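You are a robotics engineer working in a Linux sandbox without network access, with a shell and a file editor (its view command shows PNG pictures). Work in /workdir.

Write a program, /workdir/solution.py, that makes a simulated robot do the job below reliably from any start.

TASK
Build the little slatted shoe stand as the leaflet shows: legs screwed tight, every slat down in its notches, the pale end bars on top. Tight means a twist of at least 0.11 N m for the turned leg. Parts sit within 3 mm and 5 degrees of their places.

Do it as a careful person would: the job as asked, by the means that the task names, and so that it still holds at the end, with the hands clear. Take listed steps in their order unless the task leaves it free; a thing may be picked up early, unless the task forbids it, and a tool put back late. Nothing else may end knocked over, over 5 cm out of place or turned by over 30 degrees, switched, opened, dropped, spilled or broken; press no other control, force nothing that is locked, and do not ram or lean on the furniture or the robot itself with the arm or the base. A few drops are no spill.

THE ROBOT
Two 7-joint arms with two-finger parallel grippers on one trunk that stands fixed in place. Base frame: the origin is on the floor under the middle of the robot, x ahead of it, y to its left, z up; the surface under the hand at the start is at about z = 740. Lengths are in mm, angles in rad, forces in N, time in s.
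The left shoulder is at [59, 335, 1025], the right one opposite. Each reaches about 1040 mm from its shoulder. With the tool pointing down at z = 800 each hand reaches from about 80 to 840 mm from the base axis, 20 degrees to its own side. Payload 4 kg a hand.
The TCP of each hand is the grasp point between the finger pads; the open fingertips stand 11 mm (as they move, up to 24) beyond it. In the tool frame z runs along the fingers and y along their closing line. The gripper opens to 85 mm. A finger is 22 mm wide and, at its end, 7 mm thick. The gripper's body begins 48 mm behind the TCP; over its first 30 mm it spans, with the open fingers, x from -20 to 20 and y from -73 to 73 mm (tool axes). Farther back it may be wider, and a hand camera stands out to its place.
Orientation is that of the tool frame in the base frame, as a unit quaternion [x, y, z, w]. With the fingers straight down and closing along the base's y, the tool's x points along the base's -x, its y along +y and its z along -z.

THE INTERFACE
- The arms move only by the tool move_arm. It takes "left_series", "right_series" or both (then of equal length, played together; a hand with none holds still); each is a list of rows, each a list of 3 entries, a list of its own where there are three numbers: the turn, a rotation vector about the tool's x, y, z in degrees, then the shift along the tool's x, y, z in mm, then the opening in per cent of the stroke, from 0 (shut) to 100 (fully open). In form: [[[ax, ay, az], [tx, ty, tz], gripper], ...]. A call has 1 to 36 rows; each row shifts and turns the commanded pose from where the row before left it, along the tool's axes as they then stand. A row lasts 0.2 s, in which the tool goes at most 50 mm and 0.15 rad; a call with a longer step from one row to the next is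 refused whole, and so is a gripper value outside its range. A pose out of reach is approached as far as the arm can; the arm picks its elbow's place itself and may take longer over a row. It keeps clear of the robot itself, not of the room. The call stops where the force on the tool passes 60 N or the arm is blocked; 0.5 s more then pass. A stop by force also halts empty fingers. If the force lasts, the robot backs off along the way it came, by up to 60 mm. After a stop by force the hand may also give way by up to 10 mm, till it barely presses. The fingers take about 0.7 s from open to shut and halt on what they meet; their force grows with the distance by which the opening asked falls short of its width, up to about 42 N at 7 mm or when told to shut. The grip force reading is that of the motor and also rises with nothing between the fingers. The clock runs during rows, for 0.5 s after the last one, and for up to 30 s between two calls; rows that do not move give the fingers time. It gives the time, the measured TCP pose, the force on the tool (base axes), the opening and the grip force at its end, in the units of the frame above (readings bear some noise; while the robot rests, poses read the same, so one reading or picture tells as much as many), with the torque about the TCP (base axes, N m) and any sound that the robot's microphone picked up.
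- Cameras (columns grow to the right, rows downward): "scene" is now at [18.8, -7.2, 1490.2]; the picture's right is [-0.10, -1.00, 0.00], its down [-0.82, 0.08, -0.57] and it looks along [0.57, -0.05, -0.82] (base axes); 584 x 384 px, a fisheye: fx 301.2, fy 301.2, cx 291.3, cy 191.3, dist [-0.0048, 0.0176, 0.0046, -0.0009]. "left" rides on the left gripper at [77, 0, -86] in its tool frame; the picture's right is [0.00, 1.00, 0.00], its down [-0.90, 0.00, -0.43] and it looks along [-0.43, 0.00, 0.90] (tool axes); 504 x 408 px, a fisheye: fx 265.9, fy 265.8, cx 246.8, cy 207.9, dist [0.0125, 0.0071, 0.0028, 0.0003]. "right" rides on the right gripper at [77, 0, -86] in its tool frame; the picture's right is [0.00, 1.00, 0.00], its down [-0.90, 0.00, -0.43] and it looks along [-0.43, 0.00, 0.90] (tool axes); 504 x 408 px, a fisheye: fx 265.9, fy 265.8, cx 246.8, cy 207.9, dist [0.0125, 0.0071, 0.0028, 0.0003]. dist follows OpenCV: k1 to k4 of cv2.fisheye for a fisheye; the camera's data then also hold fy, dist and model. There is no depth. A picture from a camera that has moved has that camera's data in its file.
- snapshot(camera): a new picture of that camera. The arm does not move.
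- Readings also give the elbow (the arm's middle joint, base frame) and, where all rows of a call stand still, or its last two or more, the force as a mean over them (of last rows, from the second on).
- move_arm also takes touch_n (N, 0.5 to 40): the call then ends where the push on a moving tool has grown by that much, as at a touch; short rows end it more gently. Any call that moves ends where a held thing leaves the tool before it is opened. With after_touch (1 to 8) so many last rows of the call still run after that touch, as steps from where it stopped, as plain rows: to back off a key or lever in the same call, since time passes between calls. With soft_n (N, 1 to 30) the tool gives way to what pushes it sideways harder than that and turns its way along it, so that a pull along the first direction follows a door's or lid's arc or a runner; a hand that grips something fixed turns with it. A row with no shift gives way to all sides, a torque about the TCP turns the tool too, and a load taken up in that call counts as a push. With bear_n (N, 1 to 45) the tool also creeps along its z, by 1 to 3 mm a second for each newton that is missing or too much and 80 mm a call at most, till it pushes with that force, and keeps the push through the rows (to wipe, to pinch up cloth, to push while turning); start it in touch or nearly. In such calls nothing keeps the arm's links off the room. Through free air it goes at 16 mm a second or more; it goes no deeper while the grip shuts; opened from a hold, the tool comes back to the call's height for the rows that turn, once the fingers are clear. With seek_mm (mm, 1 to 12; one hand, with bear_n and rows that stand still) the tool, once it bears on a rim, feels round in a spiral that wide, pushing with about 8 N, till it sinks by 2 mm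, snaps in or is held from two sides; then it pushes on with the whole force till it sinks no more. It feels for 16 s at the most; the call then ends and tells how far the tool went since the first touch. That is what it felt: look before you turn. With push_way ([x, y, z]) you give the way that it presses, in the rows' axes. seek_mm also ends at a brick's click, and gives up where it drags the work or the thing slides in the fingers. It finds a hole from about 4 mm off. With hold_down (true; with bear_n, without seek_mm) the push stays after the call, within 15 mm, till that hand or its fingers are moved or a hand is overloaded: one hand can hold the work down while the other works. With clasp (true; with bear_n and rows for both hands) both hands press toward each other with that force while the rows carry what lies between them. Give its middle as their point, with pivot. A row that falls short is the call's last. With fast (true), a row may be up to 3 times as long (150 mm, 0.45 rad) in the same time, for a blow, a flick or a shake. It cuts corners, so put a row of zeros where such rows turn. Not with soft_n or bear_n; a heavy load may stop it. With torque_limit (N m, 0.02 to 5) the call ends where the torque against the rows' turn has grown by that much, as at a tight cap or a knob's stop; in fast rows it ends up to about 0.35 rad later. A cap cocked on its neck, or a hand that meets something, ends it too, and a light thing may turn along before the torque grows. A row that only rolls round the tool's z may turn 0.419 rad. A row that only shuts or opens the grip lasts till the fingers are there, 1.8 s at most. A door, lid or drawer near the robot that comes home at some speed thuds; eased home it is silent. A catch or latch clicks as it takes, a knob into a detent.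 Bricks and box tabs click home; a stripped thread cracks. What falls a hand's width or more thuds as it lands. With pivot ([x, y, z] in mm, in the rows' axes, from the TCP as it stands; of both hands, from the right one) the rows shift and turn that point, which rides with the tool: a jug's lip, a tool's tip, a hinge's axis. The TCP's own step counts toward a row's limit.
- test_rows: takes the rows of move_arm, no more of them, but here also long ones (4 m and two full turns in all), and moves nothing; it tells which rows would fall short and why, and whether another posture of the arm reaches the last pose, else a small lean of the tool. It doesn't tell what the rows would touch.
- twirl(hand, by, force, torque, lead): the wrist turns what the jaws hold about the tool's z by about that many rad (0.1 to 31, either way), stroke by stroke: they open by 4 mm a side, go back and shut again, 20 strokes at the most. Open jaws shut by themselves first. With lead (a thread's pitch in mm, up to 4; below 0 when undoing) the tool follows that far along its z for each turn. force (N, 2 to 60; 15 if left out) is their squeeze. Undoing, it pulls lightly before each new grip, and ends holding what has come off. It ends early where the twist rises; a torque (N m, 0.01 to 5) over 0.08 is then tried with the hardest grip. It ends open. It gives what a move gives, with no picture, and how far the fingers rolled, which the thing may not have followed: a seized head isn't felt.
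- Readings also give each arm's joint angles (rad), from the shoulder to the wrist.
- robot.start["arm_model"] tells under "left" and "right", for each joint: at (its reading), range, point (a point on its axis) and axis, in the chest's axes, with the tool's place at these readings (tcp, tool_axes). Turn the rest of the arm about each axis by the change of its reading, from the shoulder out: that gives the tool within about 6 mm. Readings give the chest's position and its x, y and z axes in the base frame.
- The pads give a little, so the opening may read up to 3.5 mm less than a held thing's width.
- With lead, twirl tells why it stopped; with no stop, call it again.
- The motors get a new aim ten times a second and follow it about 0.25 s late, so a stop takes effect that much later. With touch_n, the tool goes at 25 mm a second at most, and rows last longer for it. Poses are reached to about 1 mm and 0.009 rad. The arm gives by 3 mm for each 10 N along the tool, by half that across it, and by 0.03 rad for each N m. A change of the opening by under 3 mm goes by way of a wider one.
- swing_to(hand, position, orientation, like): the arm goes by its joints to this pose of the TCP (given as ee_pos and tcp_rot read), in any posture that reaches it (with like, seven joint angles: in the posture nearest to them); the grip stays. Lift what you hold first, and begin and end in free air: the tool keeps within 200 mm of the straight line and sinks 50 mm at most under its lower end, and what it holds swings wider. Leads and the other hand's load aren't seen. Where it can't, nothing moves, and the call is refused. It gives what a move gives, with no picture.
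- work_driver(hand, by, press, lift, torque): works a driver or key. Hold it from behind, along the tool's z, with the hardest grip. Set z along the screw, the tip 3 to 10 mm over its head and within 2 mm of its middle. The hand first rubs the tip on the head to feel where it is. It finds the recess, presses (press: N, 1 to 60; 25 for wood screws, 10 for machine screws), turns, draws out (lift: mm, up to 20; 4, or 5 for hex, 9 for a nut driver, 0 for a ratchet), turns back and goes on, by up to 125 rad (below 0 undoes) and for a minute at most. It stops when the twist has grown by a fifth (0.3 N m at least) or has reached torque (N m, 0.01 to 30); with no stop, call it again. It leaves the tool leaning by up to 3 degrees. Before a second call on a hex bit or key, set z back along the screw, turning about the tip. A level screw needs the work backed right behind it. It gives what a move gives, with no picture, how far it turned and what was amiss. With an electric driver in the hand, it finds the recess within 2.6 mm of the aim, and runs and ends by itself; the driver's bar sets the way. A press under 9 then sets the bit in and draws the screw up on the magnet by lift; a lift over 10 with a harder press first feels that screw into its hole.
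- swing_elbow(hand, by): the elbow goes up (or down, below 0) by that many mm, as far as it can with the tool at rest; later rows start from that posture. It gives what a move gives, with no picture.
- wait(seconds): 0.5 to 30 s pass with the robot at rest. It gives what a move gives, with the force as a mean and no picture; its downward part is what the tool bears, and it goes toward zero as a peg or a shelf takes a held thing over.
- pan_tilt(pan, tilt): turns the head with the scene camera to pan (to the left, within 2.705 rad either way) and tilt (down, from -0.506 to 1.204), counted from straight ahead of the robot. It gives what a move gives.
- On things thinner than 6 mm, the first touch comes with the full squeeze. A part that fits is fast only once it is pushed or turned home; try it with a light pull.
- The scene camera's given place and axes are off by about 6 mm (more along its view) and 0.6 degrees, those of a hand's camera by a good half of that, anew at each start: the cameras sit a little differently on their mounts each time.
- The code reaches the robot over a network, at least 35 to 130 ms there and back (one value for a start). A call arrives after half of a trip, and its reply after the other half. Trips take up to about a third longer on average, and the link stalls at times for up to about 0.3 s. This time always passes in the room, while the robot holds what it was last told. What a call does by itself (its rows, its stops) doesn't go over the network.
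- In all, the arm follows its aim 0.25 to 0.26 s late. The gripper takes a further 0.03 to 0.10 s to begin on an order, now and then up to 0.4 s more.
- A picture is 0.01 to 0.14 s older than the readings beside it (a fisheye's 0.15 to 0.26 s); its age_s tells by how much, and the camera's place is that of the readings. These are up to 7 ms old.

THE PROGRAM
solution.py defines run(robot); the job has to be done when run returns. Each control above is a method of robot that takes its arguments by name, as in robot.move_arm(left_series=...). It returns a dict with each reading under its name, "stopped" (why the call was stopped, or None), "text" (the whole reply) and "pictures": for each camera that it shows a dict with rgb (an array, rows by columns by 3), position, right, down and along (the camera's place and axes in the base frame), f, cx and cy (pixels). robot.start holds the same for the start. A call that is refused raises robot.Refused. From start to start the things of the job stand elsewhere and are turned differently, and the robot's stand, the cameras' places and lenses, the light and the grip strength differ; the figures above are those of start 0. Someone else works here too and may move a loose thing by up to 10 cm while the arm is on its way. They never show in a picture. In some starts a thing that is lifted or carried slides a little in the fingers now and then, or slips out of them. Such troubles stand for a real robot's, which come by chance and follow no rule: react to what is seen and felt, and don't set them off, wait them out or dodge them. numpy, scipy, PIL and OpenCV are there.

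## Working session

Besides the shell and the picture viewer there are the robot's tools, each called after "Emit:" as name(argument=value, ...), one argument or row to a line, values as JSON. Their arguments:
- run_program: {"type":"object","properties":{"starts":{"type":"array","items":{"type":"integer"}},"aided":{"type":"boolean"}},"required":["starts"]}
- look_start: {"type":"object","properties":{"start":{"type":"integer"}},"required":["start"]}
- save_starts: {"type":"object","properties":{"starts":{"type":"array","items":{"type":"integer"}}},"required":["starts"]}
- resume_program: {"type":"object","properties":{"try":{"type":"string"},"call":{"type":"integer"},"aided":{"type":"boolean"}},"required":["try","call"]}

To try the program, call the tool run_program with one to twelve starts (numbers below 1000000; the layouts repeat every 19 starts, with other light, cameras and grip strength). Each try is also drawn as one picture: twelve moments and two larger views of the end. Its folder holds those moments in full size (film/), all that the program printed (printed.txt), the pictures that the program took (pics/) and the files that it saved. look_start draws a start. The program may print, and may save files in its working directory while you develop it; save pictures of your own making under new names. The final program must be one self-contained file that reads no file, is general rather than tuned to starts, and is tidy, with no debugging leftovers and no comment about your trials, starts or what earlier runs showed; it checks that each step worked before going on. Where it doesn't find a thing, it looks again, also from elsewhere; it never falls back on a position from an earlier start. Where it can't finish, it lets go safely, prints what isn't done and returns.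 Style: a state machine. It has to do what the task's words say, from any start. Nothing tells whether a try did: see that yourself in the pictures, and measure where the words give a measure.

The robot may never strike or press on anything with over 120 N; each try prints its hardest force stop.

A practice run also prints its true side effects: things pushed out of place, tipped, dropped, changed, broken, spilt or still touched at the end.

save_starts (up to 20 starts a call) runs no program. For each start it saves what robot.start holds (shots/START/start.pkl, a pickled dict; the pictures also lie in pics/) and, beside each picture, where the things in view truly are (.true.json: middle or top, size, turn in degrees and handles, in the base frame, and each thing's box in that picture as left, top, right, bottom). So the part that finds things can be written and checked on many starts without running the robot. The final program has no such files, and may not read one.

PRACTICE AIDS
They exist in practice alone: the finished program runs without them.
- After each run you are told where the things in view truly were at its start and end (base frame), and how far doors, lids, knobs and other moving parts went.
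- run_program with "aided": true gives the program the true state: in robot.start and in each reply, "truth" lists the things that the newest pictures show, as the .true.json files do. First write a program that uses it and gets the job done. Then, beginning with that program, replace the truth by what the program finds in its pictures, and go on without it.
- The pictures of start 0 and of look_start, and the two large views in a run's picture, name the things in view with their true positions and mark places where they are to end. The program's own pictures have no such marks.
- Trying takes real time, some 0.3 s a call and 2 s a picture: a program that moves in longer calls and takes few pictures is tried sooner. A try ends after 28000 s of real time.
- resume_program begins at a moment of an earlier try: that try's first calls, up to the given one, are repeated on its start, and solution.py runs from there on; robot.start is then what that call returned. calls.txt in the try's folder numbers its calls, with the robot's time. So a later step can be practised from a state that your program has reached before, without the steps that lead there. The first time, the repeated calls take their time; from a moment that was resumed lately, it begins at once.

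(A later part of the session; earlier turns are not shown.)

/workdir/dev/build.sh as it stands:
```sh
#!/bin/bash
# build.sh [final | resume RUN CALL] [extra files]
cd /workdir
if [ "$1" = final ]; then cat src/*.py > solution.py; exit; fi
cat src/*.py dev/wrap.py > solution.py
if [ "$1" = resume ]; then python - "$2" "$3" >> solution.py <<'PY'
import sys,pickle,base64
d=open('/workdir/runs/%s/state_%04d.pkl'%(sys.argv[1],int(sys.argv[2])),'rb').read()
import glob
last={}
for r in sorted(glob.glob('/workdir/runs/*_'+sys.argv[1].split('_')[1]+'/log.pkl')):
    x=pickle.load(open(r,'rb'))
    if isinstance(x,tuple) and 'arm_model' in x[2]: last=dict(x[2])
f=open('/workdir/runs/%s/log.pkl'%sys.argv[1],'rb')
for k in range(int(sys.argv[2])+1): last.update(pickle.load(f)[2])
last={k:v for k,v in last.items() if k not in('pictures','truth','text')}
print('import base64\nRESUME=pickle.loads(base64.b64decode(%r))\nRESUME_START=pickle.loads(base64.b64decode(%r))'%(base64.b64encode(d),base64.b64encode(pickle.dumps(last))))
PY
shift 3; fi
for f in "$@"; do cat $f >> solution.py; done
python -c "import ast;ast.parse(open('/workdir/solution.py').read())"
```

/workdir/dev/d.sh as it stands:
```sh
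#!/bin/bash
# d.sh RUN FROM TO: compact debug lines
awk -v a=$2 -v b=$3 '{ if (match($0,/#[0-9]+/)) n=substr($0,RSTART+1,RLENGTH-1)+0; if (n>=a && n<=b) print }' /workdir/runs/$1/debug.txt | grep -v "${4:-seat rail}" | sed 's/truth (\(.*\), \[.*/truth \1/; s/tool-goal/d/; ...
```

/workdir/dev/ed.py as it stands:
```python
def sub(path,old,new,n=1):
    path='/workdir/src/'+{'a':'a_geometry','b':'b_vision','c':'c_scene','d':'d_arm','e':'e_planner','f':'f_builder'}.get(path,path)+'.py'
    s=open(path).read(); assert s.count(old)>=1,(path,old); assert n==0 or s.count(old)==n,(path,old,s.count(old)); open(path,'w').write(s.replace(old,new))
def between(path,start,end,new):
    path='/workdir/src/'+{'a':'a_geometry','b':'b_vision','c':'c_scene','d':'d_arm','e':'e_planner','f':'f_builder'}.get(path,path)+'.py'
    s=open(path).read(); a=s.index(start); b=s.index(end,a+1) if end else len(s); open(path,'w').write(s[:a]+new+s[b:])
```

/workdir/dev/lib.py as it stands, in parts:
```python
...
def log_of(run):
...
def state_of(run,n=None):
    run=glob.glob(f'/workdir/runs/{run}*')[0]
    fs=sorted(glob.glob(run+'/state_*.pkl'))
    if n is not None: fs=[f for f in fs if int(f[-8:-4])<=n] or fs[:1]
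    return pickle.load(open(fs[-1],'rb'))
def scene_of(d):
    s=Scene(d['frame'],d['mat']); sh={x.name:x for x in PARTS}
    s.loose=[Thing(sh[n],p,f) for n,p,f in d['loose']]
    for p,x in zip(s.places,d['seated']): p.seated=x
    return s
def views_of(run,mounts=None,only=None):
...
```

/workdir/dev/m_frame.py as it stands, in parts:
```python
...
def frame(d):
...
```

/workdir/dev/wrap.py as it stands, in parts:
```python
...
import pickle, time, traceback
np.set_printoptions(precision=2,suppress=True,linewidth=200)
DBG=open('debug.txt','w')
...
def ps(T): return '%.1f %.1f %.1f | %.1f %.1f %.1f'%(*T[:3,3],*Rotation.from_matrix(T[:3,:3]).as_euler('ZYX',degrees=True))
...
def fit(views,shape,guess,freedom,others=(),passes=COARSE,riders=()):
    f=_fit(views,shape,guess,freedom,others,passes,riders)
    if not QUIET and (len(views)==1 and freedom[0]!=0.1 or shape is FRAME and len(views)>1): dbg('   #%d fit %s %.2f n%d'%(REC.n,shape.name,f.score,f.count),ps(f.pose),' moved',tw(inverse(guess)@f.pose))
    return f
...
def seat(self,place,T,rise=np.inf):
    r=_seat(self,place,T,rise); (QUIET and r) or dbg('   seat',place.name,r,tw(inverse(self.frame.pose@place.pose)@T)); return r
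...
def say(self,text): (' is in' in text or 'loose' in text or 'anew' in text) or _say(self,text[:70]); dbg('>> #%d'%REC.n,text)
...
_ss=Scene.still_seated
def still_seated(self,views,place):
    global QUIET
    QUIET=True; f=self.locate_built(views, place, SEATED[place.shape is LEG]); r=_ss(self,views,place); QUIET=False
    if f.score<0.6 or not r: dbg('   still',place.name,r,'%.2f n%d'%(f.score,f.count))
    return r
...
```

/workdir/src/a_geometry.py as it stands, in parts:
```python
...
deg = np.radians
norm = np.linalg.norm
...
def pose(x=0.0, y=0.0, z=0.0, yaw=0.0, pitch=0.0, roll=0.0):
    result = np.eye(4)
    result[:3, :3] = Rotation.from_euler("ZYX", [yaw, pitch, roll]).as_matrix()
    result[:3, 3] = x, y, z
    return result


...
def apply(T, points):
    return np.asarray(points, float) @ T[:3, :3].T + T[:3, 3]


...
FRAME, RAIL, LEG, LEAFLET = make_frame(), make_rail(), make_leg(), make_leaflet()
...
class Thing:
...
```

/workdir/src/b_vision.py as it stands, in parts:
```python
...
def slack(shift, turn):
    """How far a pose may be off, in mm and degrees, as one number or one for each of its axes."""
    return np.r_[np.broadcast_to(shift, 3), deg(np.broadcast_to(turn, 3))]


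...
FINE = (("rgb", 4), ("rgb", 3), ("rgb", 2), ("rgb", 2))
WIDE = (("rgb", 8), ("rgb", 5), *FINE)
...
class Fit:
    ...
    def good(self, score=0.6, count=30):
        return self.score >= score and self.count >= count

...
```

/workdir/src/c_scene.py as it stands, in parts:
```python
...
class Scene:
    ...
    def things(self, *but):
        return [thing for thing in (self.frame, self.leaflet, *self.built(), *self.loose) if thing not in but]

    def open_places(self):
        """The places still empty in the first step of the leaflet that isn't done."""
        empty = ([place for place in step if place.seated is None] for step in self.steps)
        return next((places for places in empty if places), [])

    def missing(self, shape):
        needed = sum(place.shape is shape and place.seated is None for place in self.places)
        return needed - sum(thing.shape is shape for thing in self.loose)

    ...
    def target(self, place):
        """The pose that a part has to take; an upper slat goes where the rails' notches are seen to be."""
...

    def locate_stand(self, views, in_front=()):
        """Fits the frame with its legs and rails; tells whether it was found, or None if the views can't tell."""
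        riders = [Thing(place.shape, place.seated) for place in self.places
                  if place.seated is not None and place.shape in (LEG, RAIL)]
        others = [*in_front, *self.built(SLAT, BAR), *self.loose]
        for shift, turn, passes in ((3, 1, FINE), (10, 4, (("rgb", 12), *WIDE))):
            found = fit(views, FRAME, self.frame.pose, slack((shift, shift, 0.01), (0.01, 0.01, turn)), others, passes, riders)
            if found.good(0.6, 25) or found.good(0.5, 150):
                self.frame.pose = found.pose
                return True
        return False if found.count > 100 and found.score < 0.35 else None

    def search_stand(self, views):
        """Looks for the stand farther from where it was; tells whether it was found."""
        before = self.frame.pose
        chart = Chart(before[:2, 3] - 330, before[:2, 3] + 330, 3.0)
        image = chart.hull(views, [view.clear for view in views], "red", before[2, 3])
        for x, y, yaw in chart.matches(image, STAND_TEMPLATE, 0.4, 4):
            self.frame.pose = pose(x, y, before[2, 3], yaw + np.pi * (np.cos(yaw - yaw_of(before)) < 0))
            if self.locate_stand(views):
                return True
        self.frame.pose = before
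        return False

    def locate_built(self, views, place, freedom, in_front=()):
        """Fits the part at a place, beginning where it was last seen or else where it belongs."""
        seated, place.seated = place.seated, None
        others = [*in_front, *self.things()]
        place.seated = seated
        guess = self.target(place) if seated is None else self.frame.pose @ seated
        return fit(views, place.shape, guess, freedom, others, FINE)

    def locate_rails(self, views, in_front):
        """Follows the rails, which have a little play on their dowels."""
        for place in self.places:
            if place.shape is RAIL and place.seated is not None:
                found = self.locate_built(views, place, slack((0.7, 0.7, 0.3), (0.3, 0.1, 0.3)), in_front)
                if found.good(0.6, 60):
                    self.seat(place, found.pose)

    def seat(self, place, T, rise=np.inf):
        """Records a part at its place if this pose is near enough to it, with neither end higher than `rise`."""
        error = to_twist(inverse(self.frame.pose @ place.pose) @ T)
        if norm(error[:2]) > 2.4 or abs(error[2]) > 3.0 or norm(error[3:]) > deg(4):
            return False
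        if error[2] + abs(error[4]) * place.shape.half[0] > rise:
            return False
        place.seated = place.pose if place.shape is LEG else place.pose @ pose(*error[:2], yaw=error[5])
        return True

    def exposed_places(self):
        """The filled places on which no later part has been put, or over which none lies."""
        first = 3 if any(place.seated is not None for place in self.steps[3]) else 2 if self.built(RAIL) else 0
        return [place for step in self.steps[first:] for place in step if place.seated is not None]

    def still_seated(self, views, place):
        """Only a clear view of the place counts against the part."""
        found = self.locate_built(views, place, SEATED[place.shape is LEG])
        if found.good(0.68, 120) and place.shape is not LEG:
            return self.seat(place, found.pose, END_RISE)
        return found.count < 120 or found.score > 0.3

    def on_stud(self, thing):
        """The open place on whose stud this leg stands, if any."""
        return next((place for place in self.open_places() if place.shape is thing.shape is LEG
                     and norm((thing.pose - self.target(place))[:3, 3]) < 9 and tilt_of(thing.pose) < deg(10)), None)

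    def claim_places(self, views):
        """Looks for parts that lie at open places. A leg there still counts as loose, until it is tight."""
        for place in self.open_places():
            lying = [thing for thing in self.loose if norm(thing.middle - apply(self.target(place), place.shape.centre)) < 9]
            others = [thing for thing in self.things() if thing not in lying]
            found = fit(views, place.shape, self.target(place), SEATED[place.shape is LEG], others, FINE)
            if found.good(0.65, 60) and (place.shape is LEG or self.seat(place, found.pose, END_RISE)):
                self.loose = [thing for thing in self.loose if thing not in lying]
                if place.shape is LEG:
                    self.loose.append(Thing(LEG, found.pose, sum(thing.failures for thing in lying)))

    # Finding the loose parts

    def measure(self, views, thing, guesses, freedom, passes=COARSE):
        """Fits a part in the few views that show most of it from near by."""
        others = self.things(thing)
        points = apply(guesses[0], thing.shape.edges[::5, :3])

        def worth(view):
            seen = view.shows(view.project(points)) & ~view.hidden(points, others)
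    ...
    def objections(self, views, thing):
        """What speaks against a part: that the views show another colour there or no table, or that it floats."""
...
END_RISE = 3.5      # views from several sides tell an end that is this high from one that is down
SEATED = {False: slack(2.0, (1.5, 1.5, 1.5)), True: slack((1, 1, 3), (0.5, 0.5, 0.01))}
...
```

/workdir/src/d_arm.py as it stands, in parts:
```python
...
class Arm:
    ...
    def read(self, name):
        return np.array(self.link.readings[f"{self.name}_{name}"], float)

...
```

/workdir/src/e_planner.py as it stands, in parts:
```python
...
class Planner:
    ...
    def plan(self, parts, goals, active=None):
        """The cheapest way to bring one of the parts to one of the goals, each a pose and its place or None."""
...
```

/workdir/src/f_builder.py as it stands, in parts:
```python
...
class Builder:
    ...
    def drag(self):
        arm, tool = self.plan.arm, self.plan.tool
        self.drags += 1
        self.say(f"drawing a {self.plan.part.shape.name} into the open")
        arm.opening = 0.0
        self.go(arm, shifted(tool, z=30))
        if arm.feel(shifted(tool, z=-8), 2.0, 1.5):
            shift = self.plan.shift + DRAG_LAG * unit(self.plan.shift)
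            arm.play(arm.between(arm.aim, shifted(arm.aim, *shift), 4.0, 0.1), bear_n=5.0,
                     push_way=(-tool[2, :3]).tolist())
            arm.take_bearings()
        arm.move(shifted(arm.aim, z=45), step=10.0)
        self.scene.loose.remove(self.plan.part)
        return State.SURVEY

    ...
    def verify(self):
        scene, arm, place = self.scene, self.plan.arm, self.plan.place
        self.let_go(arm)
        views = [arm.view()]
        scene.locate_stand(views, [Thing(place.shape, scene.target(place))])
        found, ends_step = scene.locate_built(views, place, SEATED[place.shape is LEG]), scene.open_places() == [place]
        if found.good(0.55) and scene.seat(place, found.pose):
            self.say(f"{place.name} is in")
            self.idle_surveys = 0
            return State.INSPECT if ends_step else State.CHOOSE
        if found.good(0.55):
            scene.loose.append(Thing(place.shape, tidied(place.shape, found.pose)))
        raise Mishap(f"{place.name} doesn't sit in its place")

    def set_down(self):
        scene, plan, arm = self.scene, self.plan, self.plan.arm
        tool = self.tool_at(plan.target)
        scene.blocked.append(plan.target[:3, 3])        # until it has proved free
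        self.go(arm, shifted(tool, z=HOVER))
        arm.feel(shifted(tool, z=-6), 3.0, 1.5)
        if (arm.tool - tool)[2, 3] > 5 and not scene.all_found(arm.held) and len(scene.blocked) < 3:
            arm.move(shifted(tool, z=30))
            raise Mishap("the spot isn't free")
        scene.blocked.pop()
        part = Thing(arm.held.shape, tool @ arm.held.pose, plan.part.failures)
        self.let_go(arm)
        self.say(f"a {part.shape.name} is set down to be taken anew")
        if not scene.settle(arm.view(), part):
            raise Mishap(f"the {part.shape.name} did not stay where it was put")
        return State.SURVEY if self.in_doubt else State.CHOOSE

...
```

```bash
cd /workdir; grep -H "still" runs/02[457]_*/debug.txt | awk '{n=substr($NF,2)+0; if (n>=120) print}' | sed 's/runs\///; s/\/debug.txt: *still//' | awk '{printf "%s | ", $0} END {print ""}' | fold -w 4000
cd dev; cat > t54.py <<'E'
from t29 import *
# scores at open (empty) and filled places in surveys and inspections
for run in sys.argv[1:]:
    txt=open('/workdir/runs/%s/debug.txt'%run).read()
    for m in re.finditer(r'== #(\d+) \S+ \S+ (inspect|survey)',txt):
        a=int(m.group(1)); d=state_of(run,a+(12 if m.group(2)=='inspect' else 0)); s=scene_of(d)
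        if not s.open_places() or s.open_places()[0].shape is LEG: continue
        vs=list(views_of(run,d['mounts'],set(range(a+1,a+(12 if m.group(2)=='inspect' else 28))))[0].values())[:12]
        vs=sorted(vs,key=lambda v:norm(v.eye-s.frame.middle))[:4]
        s.locate_stand(vs); out=[]
        for p in s.open_places():
            f=s.locate_built(vs,p,SEATED[False]); out.append('%.2f-%.2f'%(f.score,s.objections(vs,Thing(p.shape,f.pose))))
        o=s.open_places()[0].name[:5]; fl=[]
        for p in s.exposed_places()[-3:]:
            f=s.locate_built(vs,p,SEATED[p.shape is LEG]); x,p.seated=p.seated,None; fl.append('%s%.2f-%.2f'%(p.name[0],f.score,s.objections(vs,Thing(p.shape,f.pose)))); p.seated=x
        print(run[9:],a,m.group(2)[0],o,' '.join(out),'|| filled',' '.join(fl),flush=True)
E
export OMP_NUM_THREADS=1; (timeout 570 python t54.py 027_start18{1,2,3,4} > /tmp/a.txt 2>&1 &  timeout 570 python t54.py 027_start18{5,6,7,8} > /tmp/b.txt 2>&1; wait); cat /tmp/a.txt /tmp/b.txt
```

```text
024_start140 upper slat 3 False 0.77 n221 | 024_start79 upper slat 2 True 0.59 n217 | 025_start130 upper slat 4 False 0.85 n222 | 025_start183 upper slat 3 False 0.81 n142 | 025_start183 upper slat 3 True 0.53 n140 | 025_start183 upper slat 4 True 0.60 n151 | 025_start183 upper slat 3 True 0.53 n142 | 025_start183 upper slat 4 True 0.57 n150 | 025_start183 upper slat 1 False 0.90 n248 | 025_start183 upper slat 3 False 0.89 n220 | 025_start183 upper slat 4 False 0.86 n234 | 025_start183 upper slat 5 False 0.77 n272 | 025_start183 upper slat 5 False 0.80 n234 | 025_start183 upper slat 6 False 0.88 n254 | 025_start183 upper slat 3 True 0.54 n138 | 025_start183 upper slat 4 True 0.59 n150 | 025_start183 upper slat 3 False 0.93 n223 | 025_start183 upper slat 4 False 0.87 n232 |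 025_start183 upper slat 4 False 0.78 n246 | 025_start183 upper slat 5 False 0.81 n265 | 025_start183 upper slat 6 False 0.89 n242 | 025_start183 upper slat 6 False 0.84 n218 | 025_start183 upper slat 3 True 0.53 n142 | 025_start183 upper slat 1 False 0.88 n253 | 025_start183 upper slat 3 False 0.89 n222 | 025_start183 upper slat 4 False 0.88 n232 | 025_start183 upper slat 5 False 0.82 n257 | 025_start183 upper slat 6 False 0.79 n243 | 027_start185 upper slat 3 False 0.76 n138 | 027_start185 upper slat 3 True 0.42 n226 | 027_start185 upper slat 4 False 0.77 n140 | 027_start185 upper slat 4 True 0.39 n228 | 027_start185 end bar 1 False 0.88 n131 | 027_start185 end bar 1 False 0.88 n295 | 027_start185 end bar 2 True 0.45 n137 | 027_start185 end bar 2 True 0.32 n232 | 
181 131 s lower 0.53-1.25 || filled l0.88-0.00 l0.83-0.00 l0.86-0.00
181 338 i rail  0.21-0.36 0.24-0.19 || filled l0.88-0.00 l0.90-0.00 l0.88-0.00
181 413 i upper 0.43-0.30 0.44-0.21 0.37-0.02 0.48-0.08 0.39-0.22 0.49-0.30 || filled r0.81-0.00 r0.87-0.04
181 532 i end b 0.29-1.32 0.28-1.32 || filled u0.86-0.00 u0.86-0.00 u0.88-0.00
181 577 i end b 0.91-0.04 || filled u0.78-0.00 u0.81-0.01 e0.88-0.05
182 94 s lower 0.44-0.17 0.58-1.26 0.55-1.10 || filled l0.80-0.00 l0.78-0.00
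182 200 s lower 0.56-1.14 0.58-1.07 || filled l0.85-0.00 l0.79-0.00 l0.82-0.00
182 422 i rail  0.24-0.31 0.29-0.18 || filled l0.89-0.00 l0.87-0.00 l0.90-0.00
182 470 i upper 0.49-0.36 0.46-0.28 0.57-0.09 0.41-0.02 0.41-0.12 0.46-0.25 || filled r0.80-0.00 r0.91-0.00
182 488 s upper 0.57-0.12 0.56-0.04 0.52-0.27 0.56-0.21 0.55-0.02 0.57-0.11 || filled r0.85-0.00 r0.88-0.00
182 595 s upper 0.58-0.27 0.58-0.02 || filled u0.91-0.00 u0.72-0.00 u0.94-0.00
182 657 s upper 0.88-0.00 || filled u0.88-0.00 u0.90-0.00 u0.80-0.00
182 724 i end b 0.94-0.15 || filled u0.84-0.00 u0.81-0.00 e0.97-0.08
183 171 s lower 0.57-1.15 || filled l0.90-0.00 l0.77-0.00 l0.87-0.00
183 331 i rail  0.22-0.33 0.29-0.15 || filled l0.91-0.00 l0.93-0.00 l0.92-0.00
183 375 i upper 0.41-0.35 0.40-0.19 0.40-0.07 0.42-0.05 0.47-0.16 0.43-0.33 || filled r0.82-0.00 r0.93-0.03
183 493 i end b 0.39-1.34 0.36-1.32 || filled u0.86-0.00 u0.85-0.00 u0.83-0.00
183 551 i end b 0.93-0.04 || filled u0.80-0.00 u0.86-0.00 e0.90-0.05
184 342 i rail  0.21-0.38 0.34-0.18 || filled l0.90-0.00 l0.87-0.00 l0.88-0.00
184 400 i upper 0.53-0.53 0.49-0.26 0.47-0.03 0.46-0.05 0.39-0.22 0.49-0.32 || filled r0.83-0.00 r0.92-0.00
184 416 s upper 0.54-0.23 0.56-0.11 0.53-0.23 0.44-0.34 0.47-0.18 0.51-0.08 || filled r0.87-0.00 r0.93-0.00
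184 555 i end b 0.34-1.35 0.34-1.33 || filled u0.80-0.00 u0.69-0.00 u0.75-0.00
184 573 s end b 0.25-1.18 0.45-1.34 || filled u0.83-0.00 u0.83-0.00 u0.86-0.00
184 623 s end b 0.41-1.34 || filled u0.90-0.00 u0.91-0.00 e0.92-0.43
184 665 i end b 0.86-0.03 || filled u0.72-0.00 u0.71-0.00 e0.94-0.04
185 367 i rail  0.20-0.35 0.25-0.13 || filled l0.89-0.00 l0.86-0.00 l0.93-0.00
185 417 i upper 0.49-0.25 0.44-0.16 0.36-0.02 0.31-0.00 0.39-0.18 0.38-0.31 || filled r0.81-0.00 r0.89-0.03
185 537 i end b 0.36-1.31 0.26-1.34 || filled u0.86-0.00 u0.85-0.00 u0.84-0.00
185 656 s end b 0.46-1.32 || filled u0.84-0.00 u0.86-0.00 e0.89-0.38
185 810 s end b 0.94-0.39 || filled u0.88-0.00 u0.90-0.00 e0.46-1.32
186 93 s lower 0.51-1.22 0.57-1.19 0.61-1.28 || filled l0.86-0.00 l0.88-0.00
186 357 i rail  0.20-0.36 0.29-0.16 || filled l0.92-0.00 l0.90-0.00 l0.89-0.00
186 404 i upper 0.46-0.27 0.49-0.19 0.43-0.03 0.51-0.01 0.42-0.18 0.46-0.32 || filled r0.85-0.00 r0.87-0.03
186 522 i end b 0.44-1.37 0.34-1.34 || filled u0.76-0.00 u0.83-0.00 u0.85-0.00
186 566 i end b 0.94-0.03 || filled u0.81-0.00 u0.84-0.00 e0.93-0.04
187 364 i rail  0.24-0.36 0.29-0.20 || filled l0.88-0.00 l0.90-0.00 l0.91-0.00
187 438 i upper 0.45-0.40 0.44-0.30 0.46-0.17 0.41-0.13 0.44-0.26 0.43-0.34 || filled r0.83-0.00 r0.92-0.03
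187 558 i end b 0.31-1.32 0.30-1.35 || filled u0.87-0.00 u0.86-0.00 u0.82-0.00
187 601 i end b 0.92-0.05 || filled u0.81-0.00 u0.86-0.01 e0.92-0.04
188 322 i rail  0.24-0.37 0.27-0.16 || filled l0.89-0.00 l0.92-0.00 l0.89-0.00
188 351 s rail  0.34-0.27 || filled r0.83-0.00
188 395 i upper 0.40-0.31 0.46-0.27 0.41-0.14 0.50-0.14 0.42-0.24 0.46-0.33 || filled r0.85-0.00 r0.92-0.03
188 516 i end b 0.30-1.35 0.32-1.34 || filled u0.86-0.00 u0.87-0.00 u0.82-0.00
188 570 s end b 0.40-1.34 || filled u0.84-0.00 u0.85-0.00 e0.94-0.44
188 613 i end b 0.89-0.03 || filled u0.84-0.00 u0.87-0.00 e0.93-0.03
```

```bash
cd /workdir/dev; python - <<'E'
from ed import *
between('c','    def locate_stand(','    def search_stand(','''    def locate_stand(self, views, in_front=()):
        """Fits the frame with what is fixed on it; tells whether it was found, or None if the views can't tell."""
        filled = [place for place in self.places if place.seated is not None]
        covered = set(self.steps[3]) <= set(filled)     # then the upper slats' edges stand in for those they hide
        fixed = [place for place in filled if place.shape in (LEG, RAIL) or covered and place not in self.steps[0]]
        riders = [Thing(place.shape, place.seated) for place in fixed]
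        others = [Thing(place.shape, self.frame.pose @ place.seated) for place in filled if place not in fixed]

        def attempt(x, shift, turn, passes):
            return fit(views, FRAME, self.frame.pose @ pose(x), slack((shift, shift, 0.01), (0.01, 0.01, turn)),
                       [*in_front, *others, *self.loose], passes, riders)

        for search in ((3, 1, FINE), (10, 4, (("rgb", 12), *WIDE))):
            found = attempt(0, *search)
            if not found.good(0.68):        # lengthwise, it may have caught on the edges next to the right ones
                other = max((attempt(x, *search) for x in (-4, 4)), key=lambda each: each.score)
                found = other if other.good(found.score + 0.08, 100) else found
            if found.good(0.6, 25) or found.good(0.5, 150):
                self.frame.pose = found.pose
                return True
        return False if found.count > 100 and found.score < 0.35 else None

''')
between('c','    def locate_built(','    def locate_rails(','''    def locate_built(self, views, place, freedom=None, in_front=()):
        """Fits the part at a place, beginning where it was last seen or else where it belongs."""
        seated, place.seated = place.seated, None
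        guess = self.target(place) if seated is None else self.frame.pose @ seated
        freedom = SEATED[place.shape is LEG] if freedom is None else freedom
        found = fit(views, place.shape, guess, freedom, [*in_front, *self.things()], FINE)
        if len(views) > 1 and self.objections(views, Thing(place.shape, found.pose)) > 0.9:
            found.score = 0.0
        place.seated = seated
        return found

''')
between('c','    def still_seated(','    def on_stud(','''    def still_seated(self, views, place):
        """Only a clear view of the place counts against the part."""
        found = self.locate_built(views, place)
        if found.good(0.68, 120) and place.shape is not LEG:
            return self.seat(place, found.pose, END_RISE)
        return found.count < 120 or found.good()

''')
between('c','    def claim_places(','    # Finding the loose','''    def claim_places(self, views):
        """Looks for missing parts at the open places. A leg there still counts as loose, until it is tight."""
        for place in self.open_places():
            middle, known = apply(self.target(place), place.shape.centre), self.loose
            self.loose = [thing for thing in known if norm(thing.middle - middle) > 9]
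            found = self.locate_built(views, place) if self.missing(place.shape) > 0 else Fit(place.pose)
            if found.good(0.68, 60) and place.shape is LEG:
                failures = sum(thing.failures for thing in known if thing not in self.loose)
                self.loose.append(Thing(LEG, found.pose, failures))
            elif not (found.good(0.68, 60) and self.seat(place, found.pose, END_RISE)):
                self.loose = known

''')
sub('f','scene.locate_built(views, place, SEATED[place.shape is LEG]), scene','scene.locate_built(views, place), scene')
E
sed -i 's/f=self.locate_built(views, place, SEATED\[place.shape is LEG\]); r=_ss/f=self.locate_built(views, place); r=_ss/; s/if f.score<0.6 or not r: dbg/if f.score<0.68 and f.count>=120 or not r: dbg/' wrap.py
cat > t55.py <<'E'
from t29 import *
run='027_start185'
for a,n,off in ((656,28,2.2),(656,28,5),(656,28,-6),(810,28,0),(835,12,0)):
    d=state_of(run,a); s=scene_of(d); s.frame.pose=s.frame.pose@pose(off)
    vs=list(views_of(run,d['mounts'],set(range(a+1,a+n)))[0].values())[:12]
    vs=sorted(vs,key=lambda v:norm(v.eye-s.frame.middle))[:4]; t0=time.time()
    print(a,off,s.locate_stand(vs),ps(s.frame.pose),'%.0fs'%(time.time()-t0),[(p.name,s.still_seated(vs,p)) for p in s.exposed_places()][4:],flush=True)
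    s.claim_places(vs); print('   open',[p.name for p in s.open_places()])
E
timeout 550 python t55.py; cd ..; grep -E "^>>" runs/027_start18{2,4,5,6,8}/debug.txt | grep -vE "is in$|loose|anew" | sed 's/runs.027_start//; s/.debug.txt:>>//'
```

```text
656 2.2 True 564.8 -52.7 787.0 | 88.6 -0.1 0.0 2s [('upper slat 5', True), ('upper slat 6', True), ('end bar 1', True)]
   open ['end bar 2']
656 5 True 564.9 -52.5 787.0 | 88.6 -0.1 0.0 2s [('upper slat 5', True), ('upper slat 6', True), ('end bar 1', True)]
   open ['end bar 2']
656 -6 True 564.8 -53.0 787.0 | 88.6 -0.1 0.0 2s [('upper slat 5', True), ('upper slat 6', True), ('end bar 1', True)]
   open ['end bar 2']
810 0 True 564.6 -51.5 787.0 | 88.5 -0.1 0.0 2s [('upper slat 5', True), ('upper slat 6', True), ('end bar 2', False)]
   open ['end bar 1']
835 0 True 564.6 -52.0 787.0 | 88.3 -0.1 0.0 1s [('upper slat 5', True), ('upper slat 6', True), ('end bar 1', True), ('end bar 2', False)]
   open []
182 #94 insert: the slat slipped out of the left hand
182 #200 grasp: the fingers met something on the way down
182 #279 set_down: the end bar slipped out of the right hand
182 #488 insert: the slat slipped out of the left hand
182 #595 grasp: the slat slipped out of the left hand
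182 #657 verify: upper slat 3 doesn't sit in its place
182 #735 the shoe stand is built
184 #230 insert: the leg has slid too far in the fingers
184 #290 insert: the leg has slid too far in the fingers
184 #416 grasp: the slat slipped out of the left hand
184 #573 insert: the end bar slipped out of the right hand
184 #618 drawing a end bar into the open
184 #676 the shoe stand is built
185 #261 insert: leg 3 doesn't go in
185 #649 insert: end bar 2 doesn't go in
185 #699 end bar 1 is not in its place
185 #803 insert: end bar 1 doesn't go in
185 #846 the shoe stand is built
186 #93 grasp: the fingers shut at 0 mm, not at 26 mm
186 #245 insert: the leg slipped out of the right hand
186 #577 the shoe stand is built
188 #169 drawing the frame by [-28. -12.] mm
188 #351 look: the rail isn't where it was
188 #563 insert: the stand isn't where it was
188 #624 the shoe stand is built
```

```bash
cd /workdir; bash dev/d.sh 027_start185 196 313 | grep -v "fit frame" | cut -c1-165 | grep -E "feel|measure|as_before|>>|look|twirl" | head -70; echo; bash dev/d.sh 027_start182 190 200 | cut -c1-170; echo;  bash dev/d.sh 027_start182 640 657 | cut -c1-170; echo; bash dev/d.sh 027_start186 84 93 | cut -c1-170
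```

```text
 #197 twirl fingers rolled: 16.581 / strokes: 6
 #198 twirl fingers rolled: 2.077 / strokes: 3 / stopped: the twist at the wrist rose to the torque asked for
>> #202 leg 4 is in
== #202 t=538 real=742 look left leg -> 440.6 -5.3 749 | 89.8 -0 -0 part 688.8 335.4 749 | -0 -0 0 grasp 0 0 122 | -150 -0 0 open 50
 #207 feel False d [-0.38 0.21 -0.2 ] rot [-0.11 -0.15 0.09] F [-0.8 -0.4 0.1] T [-0.01 -0.01 -0.02] z 870.8 stretch 651 q7 -26/-40
== #209 t=554 real=751 measure 
 #210 measure 0.95 -1.3 0 -121.5 | -180 -0.2 -0.1 change 0.76 -0.03 1.13 | -0.17 -0.01 0.00 mid [689.62 336.26 859.63] truth [575, 380, 756], -114
 #212 feel True d [-0.2 0.06 6.83] rot [0.17 0.04 0.16] F [-0.3 -0.7 0.5] T [-0.01 -0.05 -0.04] z 871.3 stretch 536 q7 -42/-51
>> #215 a leg is set down to be taken anew
== #216 t=566 real=762 look right leg -> leg 3 part 439.5 -4.9 749 | -0 -0 0 grasp 0 0 122 | -150 -0 0 open 50
 #222 feel False d [0.04 0.22 1. ] rot [ 0.2 0.05 -0.02] F [-0.1 0. 0.9] T [-0.01 -0.01 0. ] z 872 stretch 525 q7 -3/-21
== #224 t=587 real=773 measure 
 #225 measure 0.88 0.1 0.3 -122.5 | -180 -0 -0.3 change 0.15 0.21 0.45 | -0.09 -0.08 0.00 mid [438.83 -4.9 858.95] truth [389, 76, 756], -86
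 #227 as_before 0.77 0.1 0.3 -122.5 | 180 -0 -0.3 change -1.66 0.37 -0.66 | 0.15 0.16 -0.00 mid [ 623.91 -206.57 889.45] truth [566, -158, 789], -91
== #227 t=591 real=778 measure 
 #230 measure 0.88 0.5 -0.3 -122.8 | 180 0.1 -0.3 change -0.38 0.54 -0.20 | 0.02 0.10 -0.00 mid [438.3 -5.75 857.95] truth [389, 76, 756], -86
 #232 as_before 0.75 0.5 -0.3 -122.8 | 180 0.1 -0.3 change -1.34 -0.74 -0.35 | 0.07 0.08 0.00 mid [ 623.27 -206.65 888.45] truth [566, -158, 789], -91
== #232 t=601 real=787 measure 
 #235 measure 0.88 0.5 -0.3 -122.6 | 180 -0 -0.2 change 0.06 -0.03 0.20 | 0.07 -0.08 -0.00 mid [437.62 -5.01 858.04] truth [389, 76, 756], -86
 #237 as_before 0.77 0.5 -0.3 -122.6 | 180 -0 -0.2 change -0.76 0.42 -2.43 | 0.49 0.08 -0.00 mid [ 623.74 -206.04 889.14] truth [566, -158, 789], -91
== #237 t=611 real=796 measure 
 #240 measure 0.87 0.3 -0.2 -124.9 | 180 0.1 0.1 change 0.17 -0.02 -2.37 | 0.33 0.14 -0.01 mid [438.07 -4.93 855.67] truth [389, 76, 756], -86
>> #261 insert: leg 3 doesn't go in
 #264 feel True d [ 0.51 -0.33 6.57] rot [ 0.13 -0.14 0.14] F [-0.3 -0.3 -0.2] T [ 0.01 0.01 -0.02] z 874.5 stretch 555 q7 84/73
>> #267 a leg is set down to be taken anew
>> #293 loose: 6 x slat, 3 x leg, 2 x rail, 2 x end bar
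== #293 t=706 real=875 look right leg -> leg 3 part 589.6 -277.5 749 | -0 0 -0 grasp 0 -0 122 | 120 -0 0 open 50
 #299 feel False d [-0.37 0.85 0.2 ] rot [-0.23 -0.14 0. ] F [-0.2 0.1 -0.3] T [0. 0.03 0.01] z 871.2 stretch 554 q7 -52/-76
== #301 t=733 real=888 measure 
 #302 measure 0.81 -1.2 0.5 -122.2 | -180 0.2 0.1 change 0.99 -0.07 0.20 | 0.38 -0.00 0.01 mid [ 589.59 -277.55 858.59] truth [571, -354, 755], 0
 #304 as_before 0.76 -1.2 0.5 -122.2 | 180 0.2 0.1 change -0.16 -0.54 0.36 | -0.30 0.30 -0.00 mid [ 624.15 -206.9 889.39] truth [566, -158, 789], -91
 #308 twirl fingers rolled: 14.486 / strokes: 6
 #309 twirl fingers rolled: 4.259 / strokes: 4 / stopped: the twist at the wrist rose to the torque asked for
>> #313 leg 3 is in
== #313 t=845 real=990 look left leg -> leg 2 part 441.8 388.4 749 | 0 -0 0 grasp 0 0 122 | -150 -0 0 open 50

 #190 feel True d [ 0.16 -0.46 5.22] rot [-0.02 0.12 -0.13] F [ 0.6 -0.1 1.2] T [-0.04 0.01 0.01] z 809 stretch 488 q7 -28/-30
== #190 t=450 real=643 verify 
 #194 fit frame 0.91 n342 516.3 -67.3 787 | 90.7 0 -0 moved -0.22 -0.37 0.00 | 0.00 -0.00 0.23
 #194 fit slat 0.94 n64 516.9 -167.3 788.1 | -179 0 0.1 moved 0.56 0.00 -0.88 | 0.09 -0.01 0.35
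 seat lower slat 1 True 0.56 0.00 -0.88 | 0.09 -0.01 0.35
>> #194 lower slat 1 is in
== #194 t=454 real=645 choose 
== #194 t=454 real=646 look right slat -> lower slat 5 part 363.2 87.4 756 | 85.1 0 0 grasp -12 -0 20 | 180 -0 0 open 48
 #196 fit slat 1.00 n62 363.9 87.4 756.1 | 85.2 1.1 0.2 moved 0.08 -0.73 0.08 | 0.20 1.11 0.07
 #196 fit slat 1.00 n62 363.9 86.4 756 | 85.2 -0 0 moved -1.09 -0.01 -0.00 | 0.00 -0.00 -0.01
 #196 fit slat 1.00 n62 363.3 87.4 756 | 85.3 -0 0 moved 1.03 0.68 0.00 | -0.00 0.00 0.17
== #196 t=459 real=649 grasp 
 #199 feel True d [1.61 0.02 7.9 ] rot [ 0.25 0.07 -0.04] F [ 0.5 -0.5 1. ] T [-0.01 0.03 0. ] z 783.9 stretch 517 q7 8/22
>> #200 grasp: the fingers met something on the way down
== #200 t=466 real=654 recover 
== #200 t=466 real=654 survey 

 #641 fit slat 0.88 n64 303.7 409.6 753.6 | 19.7 4.1 -8.3 moved -0.14 -0.63 0.51 | -0.15 0.02 -0.22
== #641 t=1731 real=1748 grasp 
 #644 feel False d [-0.09 -0.17 0.03] rot [-0.12 -0.22 0.14] F [0.4 0.8 0.7] T [0.02 0.01 0.02] z 774.2 stretch 276 q7 29/-3
== #646 t=1740 real=1754 measure 
 #647 measure 0.89 -12.1 0 -19.9 | -179.7 -0.1 -0 change -0.10 -0.02 0.28 | 0.00 0.12 0.26 mid [304.41 409.02 783.71] truth [305, 409, 784], 110
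== #647 t=1740 real=1755 insert 
 #649 as_before 0.89 -12.1 -0 -19.9 | -180 -0.1 -0 change 0.55 -0.40 0.24 | -0.00 -0.22 0.05 mid [512.52 -89.43 944.87] truth [513, -90, 945], 89
 #649 fit frame 0.80 n163 513.3 -68.3 787 | 89.7 0 0 moved 0.06 0.09 0.00 | -0.00 0.00 -0.00
 #649 fit rail 0.97 n26 452.3 -67.5 918.1 | -90.4 -0.1 0 moved 0.02 -0.13 0.09 | 0.01 -0.03 -0.09
 #649 fit rail 0.94 n77 573.5 -69.3 918.2 | 89.6 0 0 moved 0.17 -0.03 0.17 | 0.01 0.01 0.04
 #651 feel True d [ 0.98 -0.5 5.97] rot [-0.11 0.29 0.22] F [-0.1 0.1 0.5] T [-0.02 -0.09 0. ] z 956.1 stretch 618 q7 -37/-47
 #653 feel True d [-0.39 0.02 5.63] rot [0. 0.21 0.17] F [0.1 0.3 0.2] T [ 0.03 0.03 -0.01] z 951.5 stretch 657 q7 -44/-53
== #653 t=1759 real=1777 verify 
 #657 fit frame 0.85 n303 512.9 -68.5 787 | 89.6 0 0 moved -0.24 0.44 0.00 | 0.00 0.00 -0.09
 #657 fit slat 0.81 n62 512.6 -89.9 927.9 | 179.2 -1 0.2 moved -0.18 -0.73 -3.06 | 0.17 -1.03 0.11
 seat upper slat 3 False 0.19 -0.56 -3.06 | 0.14 -1.03 -0.49
>> #657 verify: upper slat 3 doesn't sit in its place
== #657 t=1763 real=1781 recover 
== #657 t=1763 real=1781 survey 

 #85 fit frame 0.84 n406 517.2 32.5 787 | 89.7 -0 -0 moved 0.82 1.03 -0.00 | 0.00 0.00 -0.21
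 #85 fit slat 0.87 n64 516.1 -67.5 789.5 | 179.4 0.2 -0.3 moved 0.61 0.00 0.56 | -0.31 0.21 -0.27
 seat lower slat 1 True 0.61 0.00 0.56 | -0.31 0.21 -0.27
>> #85 lower slat 1 is in
== #85 t=191 real=433 choose 
== #85 t=191 real=434 look left slat -> lower slat 2 part 338.3 21.6 756 | 0.1 -0 0 grasp 12 0 20 | 0 -0 0 open 48
 #87 fit slat 0.99 n62 338.6 21.4 754.6 | 0 -1.4 -0.2 moved 0.32 -0.17 -1.38 | -0.23 -1.44 -0.04
 #87 fit slat 0.99 n66 338.5 21.4 756 | 0 -0 -0 moved -0.12 0.01 0.00 | -0.00 -0.00 -0.03
 #87 fit slat 0.91 n66 338.7 22.3 756 | 0 -0 -0 moved 0.21 0.86 0.00 | -0.00 -0.00 -0.01
== #87 t=195 real=437 grasp 
 #90 feel False d [-0.01 0.09 -0. ] rot [0.11 0.12 0.24] F [-0.2 0.1 -0.5] T [-0.02 0.01 0.01] z 776 stretch 433 q7 98/124
>> #93 grasp: the fingers shut at 0 mm, not at 26 mm
== #93 t=205 real=443 recover 
== #93 t=205 real=443 survey 
```

```bash
cd /workdir/dev; cat > t56.py <<'E'
from lib import *
def near(run,ks,p,r=130):
    log=log_of(run)
    for k in ks:
        T=log[k][2].get('truth')
        if T: print(run,k,[(t['name'][:5],t['centre'],t['yaw']) for t in T if norm(np.array(t['centre'][:2])-p)<r])
near('027_start182',[196,203,205],(363,87),110); near('027_start186',[87,96,98],(338,21),110); near('027_start188',[340,351,353,355],(600,-400),130)
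import glob
for run,a,b in (('027_start185',241,261),('027_start185',304,307),('027_start185',192,196)):
    log=log_of(run)
    for k in range(a,b):
        n,kw,r=log[k]
        if n=='move_arm' and 'touch_n' in kw: print(k,[np.round(r[x],1) for x in ('right_ee_pos','right_ft_force')],r['stopped'] and r['stopped'][:30])
E
python t56.py
```

```text
027_start182 196 [('slat', [338.0, 186.0, 756.0], -90.0), ('slat', [363.0, 88.0, 756.0], 175.0)]
027_start182 203 [('slat', [338.0, 186.0, 756.0], -90.0), ('slat', [338.0, 33.0, 756.0], 176.0)]
027_start182 205 [('slat', [338.0, 186.0, 756.0], -90.0), ('slat', [338.0, 33.0, 756.0], 176.0)]
027_start186 87 [('slat', [237.0, 62.0, 752.0], -180.0), ('slat', [338.0, 22.0, 756.0], -90.0)]
027_start186 96 [('slat', [237.0, 62.0, 752.0], -180.0), ('slat', [335.0, 94.0, 756.0], -96.0)]
027_start186 98 [('slat', [237.0, 62.0, 752.0], -180.0), ('slat', [335.0, 94.0, 756.0], -96.0)]
027_start188 340 [('notch', [591.0, -318.0, 790.0], 0.0), ('notch', [624.0, -449.0, 757.0], -175.0)]
027_start188 351 [('notch', [624.0, -449.0, 757.0], -175.0)]
027_start188 353 [('notch', [624.0, -449.0, 757.0], -175.0)]
027_start188 355 [('notch', [624.0, -449.0, 757.0], -175.0)]
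245 [array([ 624.6, -206.3,  927.5]), array([-0.6, -1.3, -0.6])] stopped in row 5 (right hand):
250 [array([ 625.7, -206.4,  927.1]), array([-0.2,  0.1, -1.2])] stopped in row 5 (right hand):
255 [array([ 624.6, -207.8,  927.3]), array([-0.7, -0.7, -0.4])] stopped in row 5 (right hand):
260 [array([ 623.7, -205.8,  927.5]), array([-0.4, -0.5,  0.2])] stopped in row 5 (right hand):
```

```bash
cd /workdir/dev; python - <<'E'
from ed import *
sub('c','abs(error[2]) > 3.0 or norm(error[3:]) > deg(4)','not -5.0 < error[2] < 3.0 or norm(error[3:]) > deg(4)')
sub('f','''self.say(f"drawing a {self.plan.part.shape.name} into the open")''','''self.say(f"drawing one {self.plan.part.shape.name} into the open")''')
sub('f','''self.say(f"a {part.shape.name} is set down to be taken anew")''','''self.say(f"the {part.shape.name} is set down to be taken anew")''')
E
sed -i 's/^np.set_printoptions(precision=2,suppress=True,linewidth=200)$/&\nimport warnings; warnings.filterwarnings("ignore",message="Gimbal")/' wrap.py; bash build.sh; cp -r ../src ../src_ctx9
```

```text
(no output)
```

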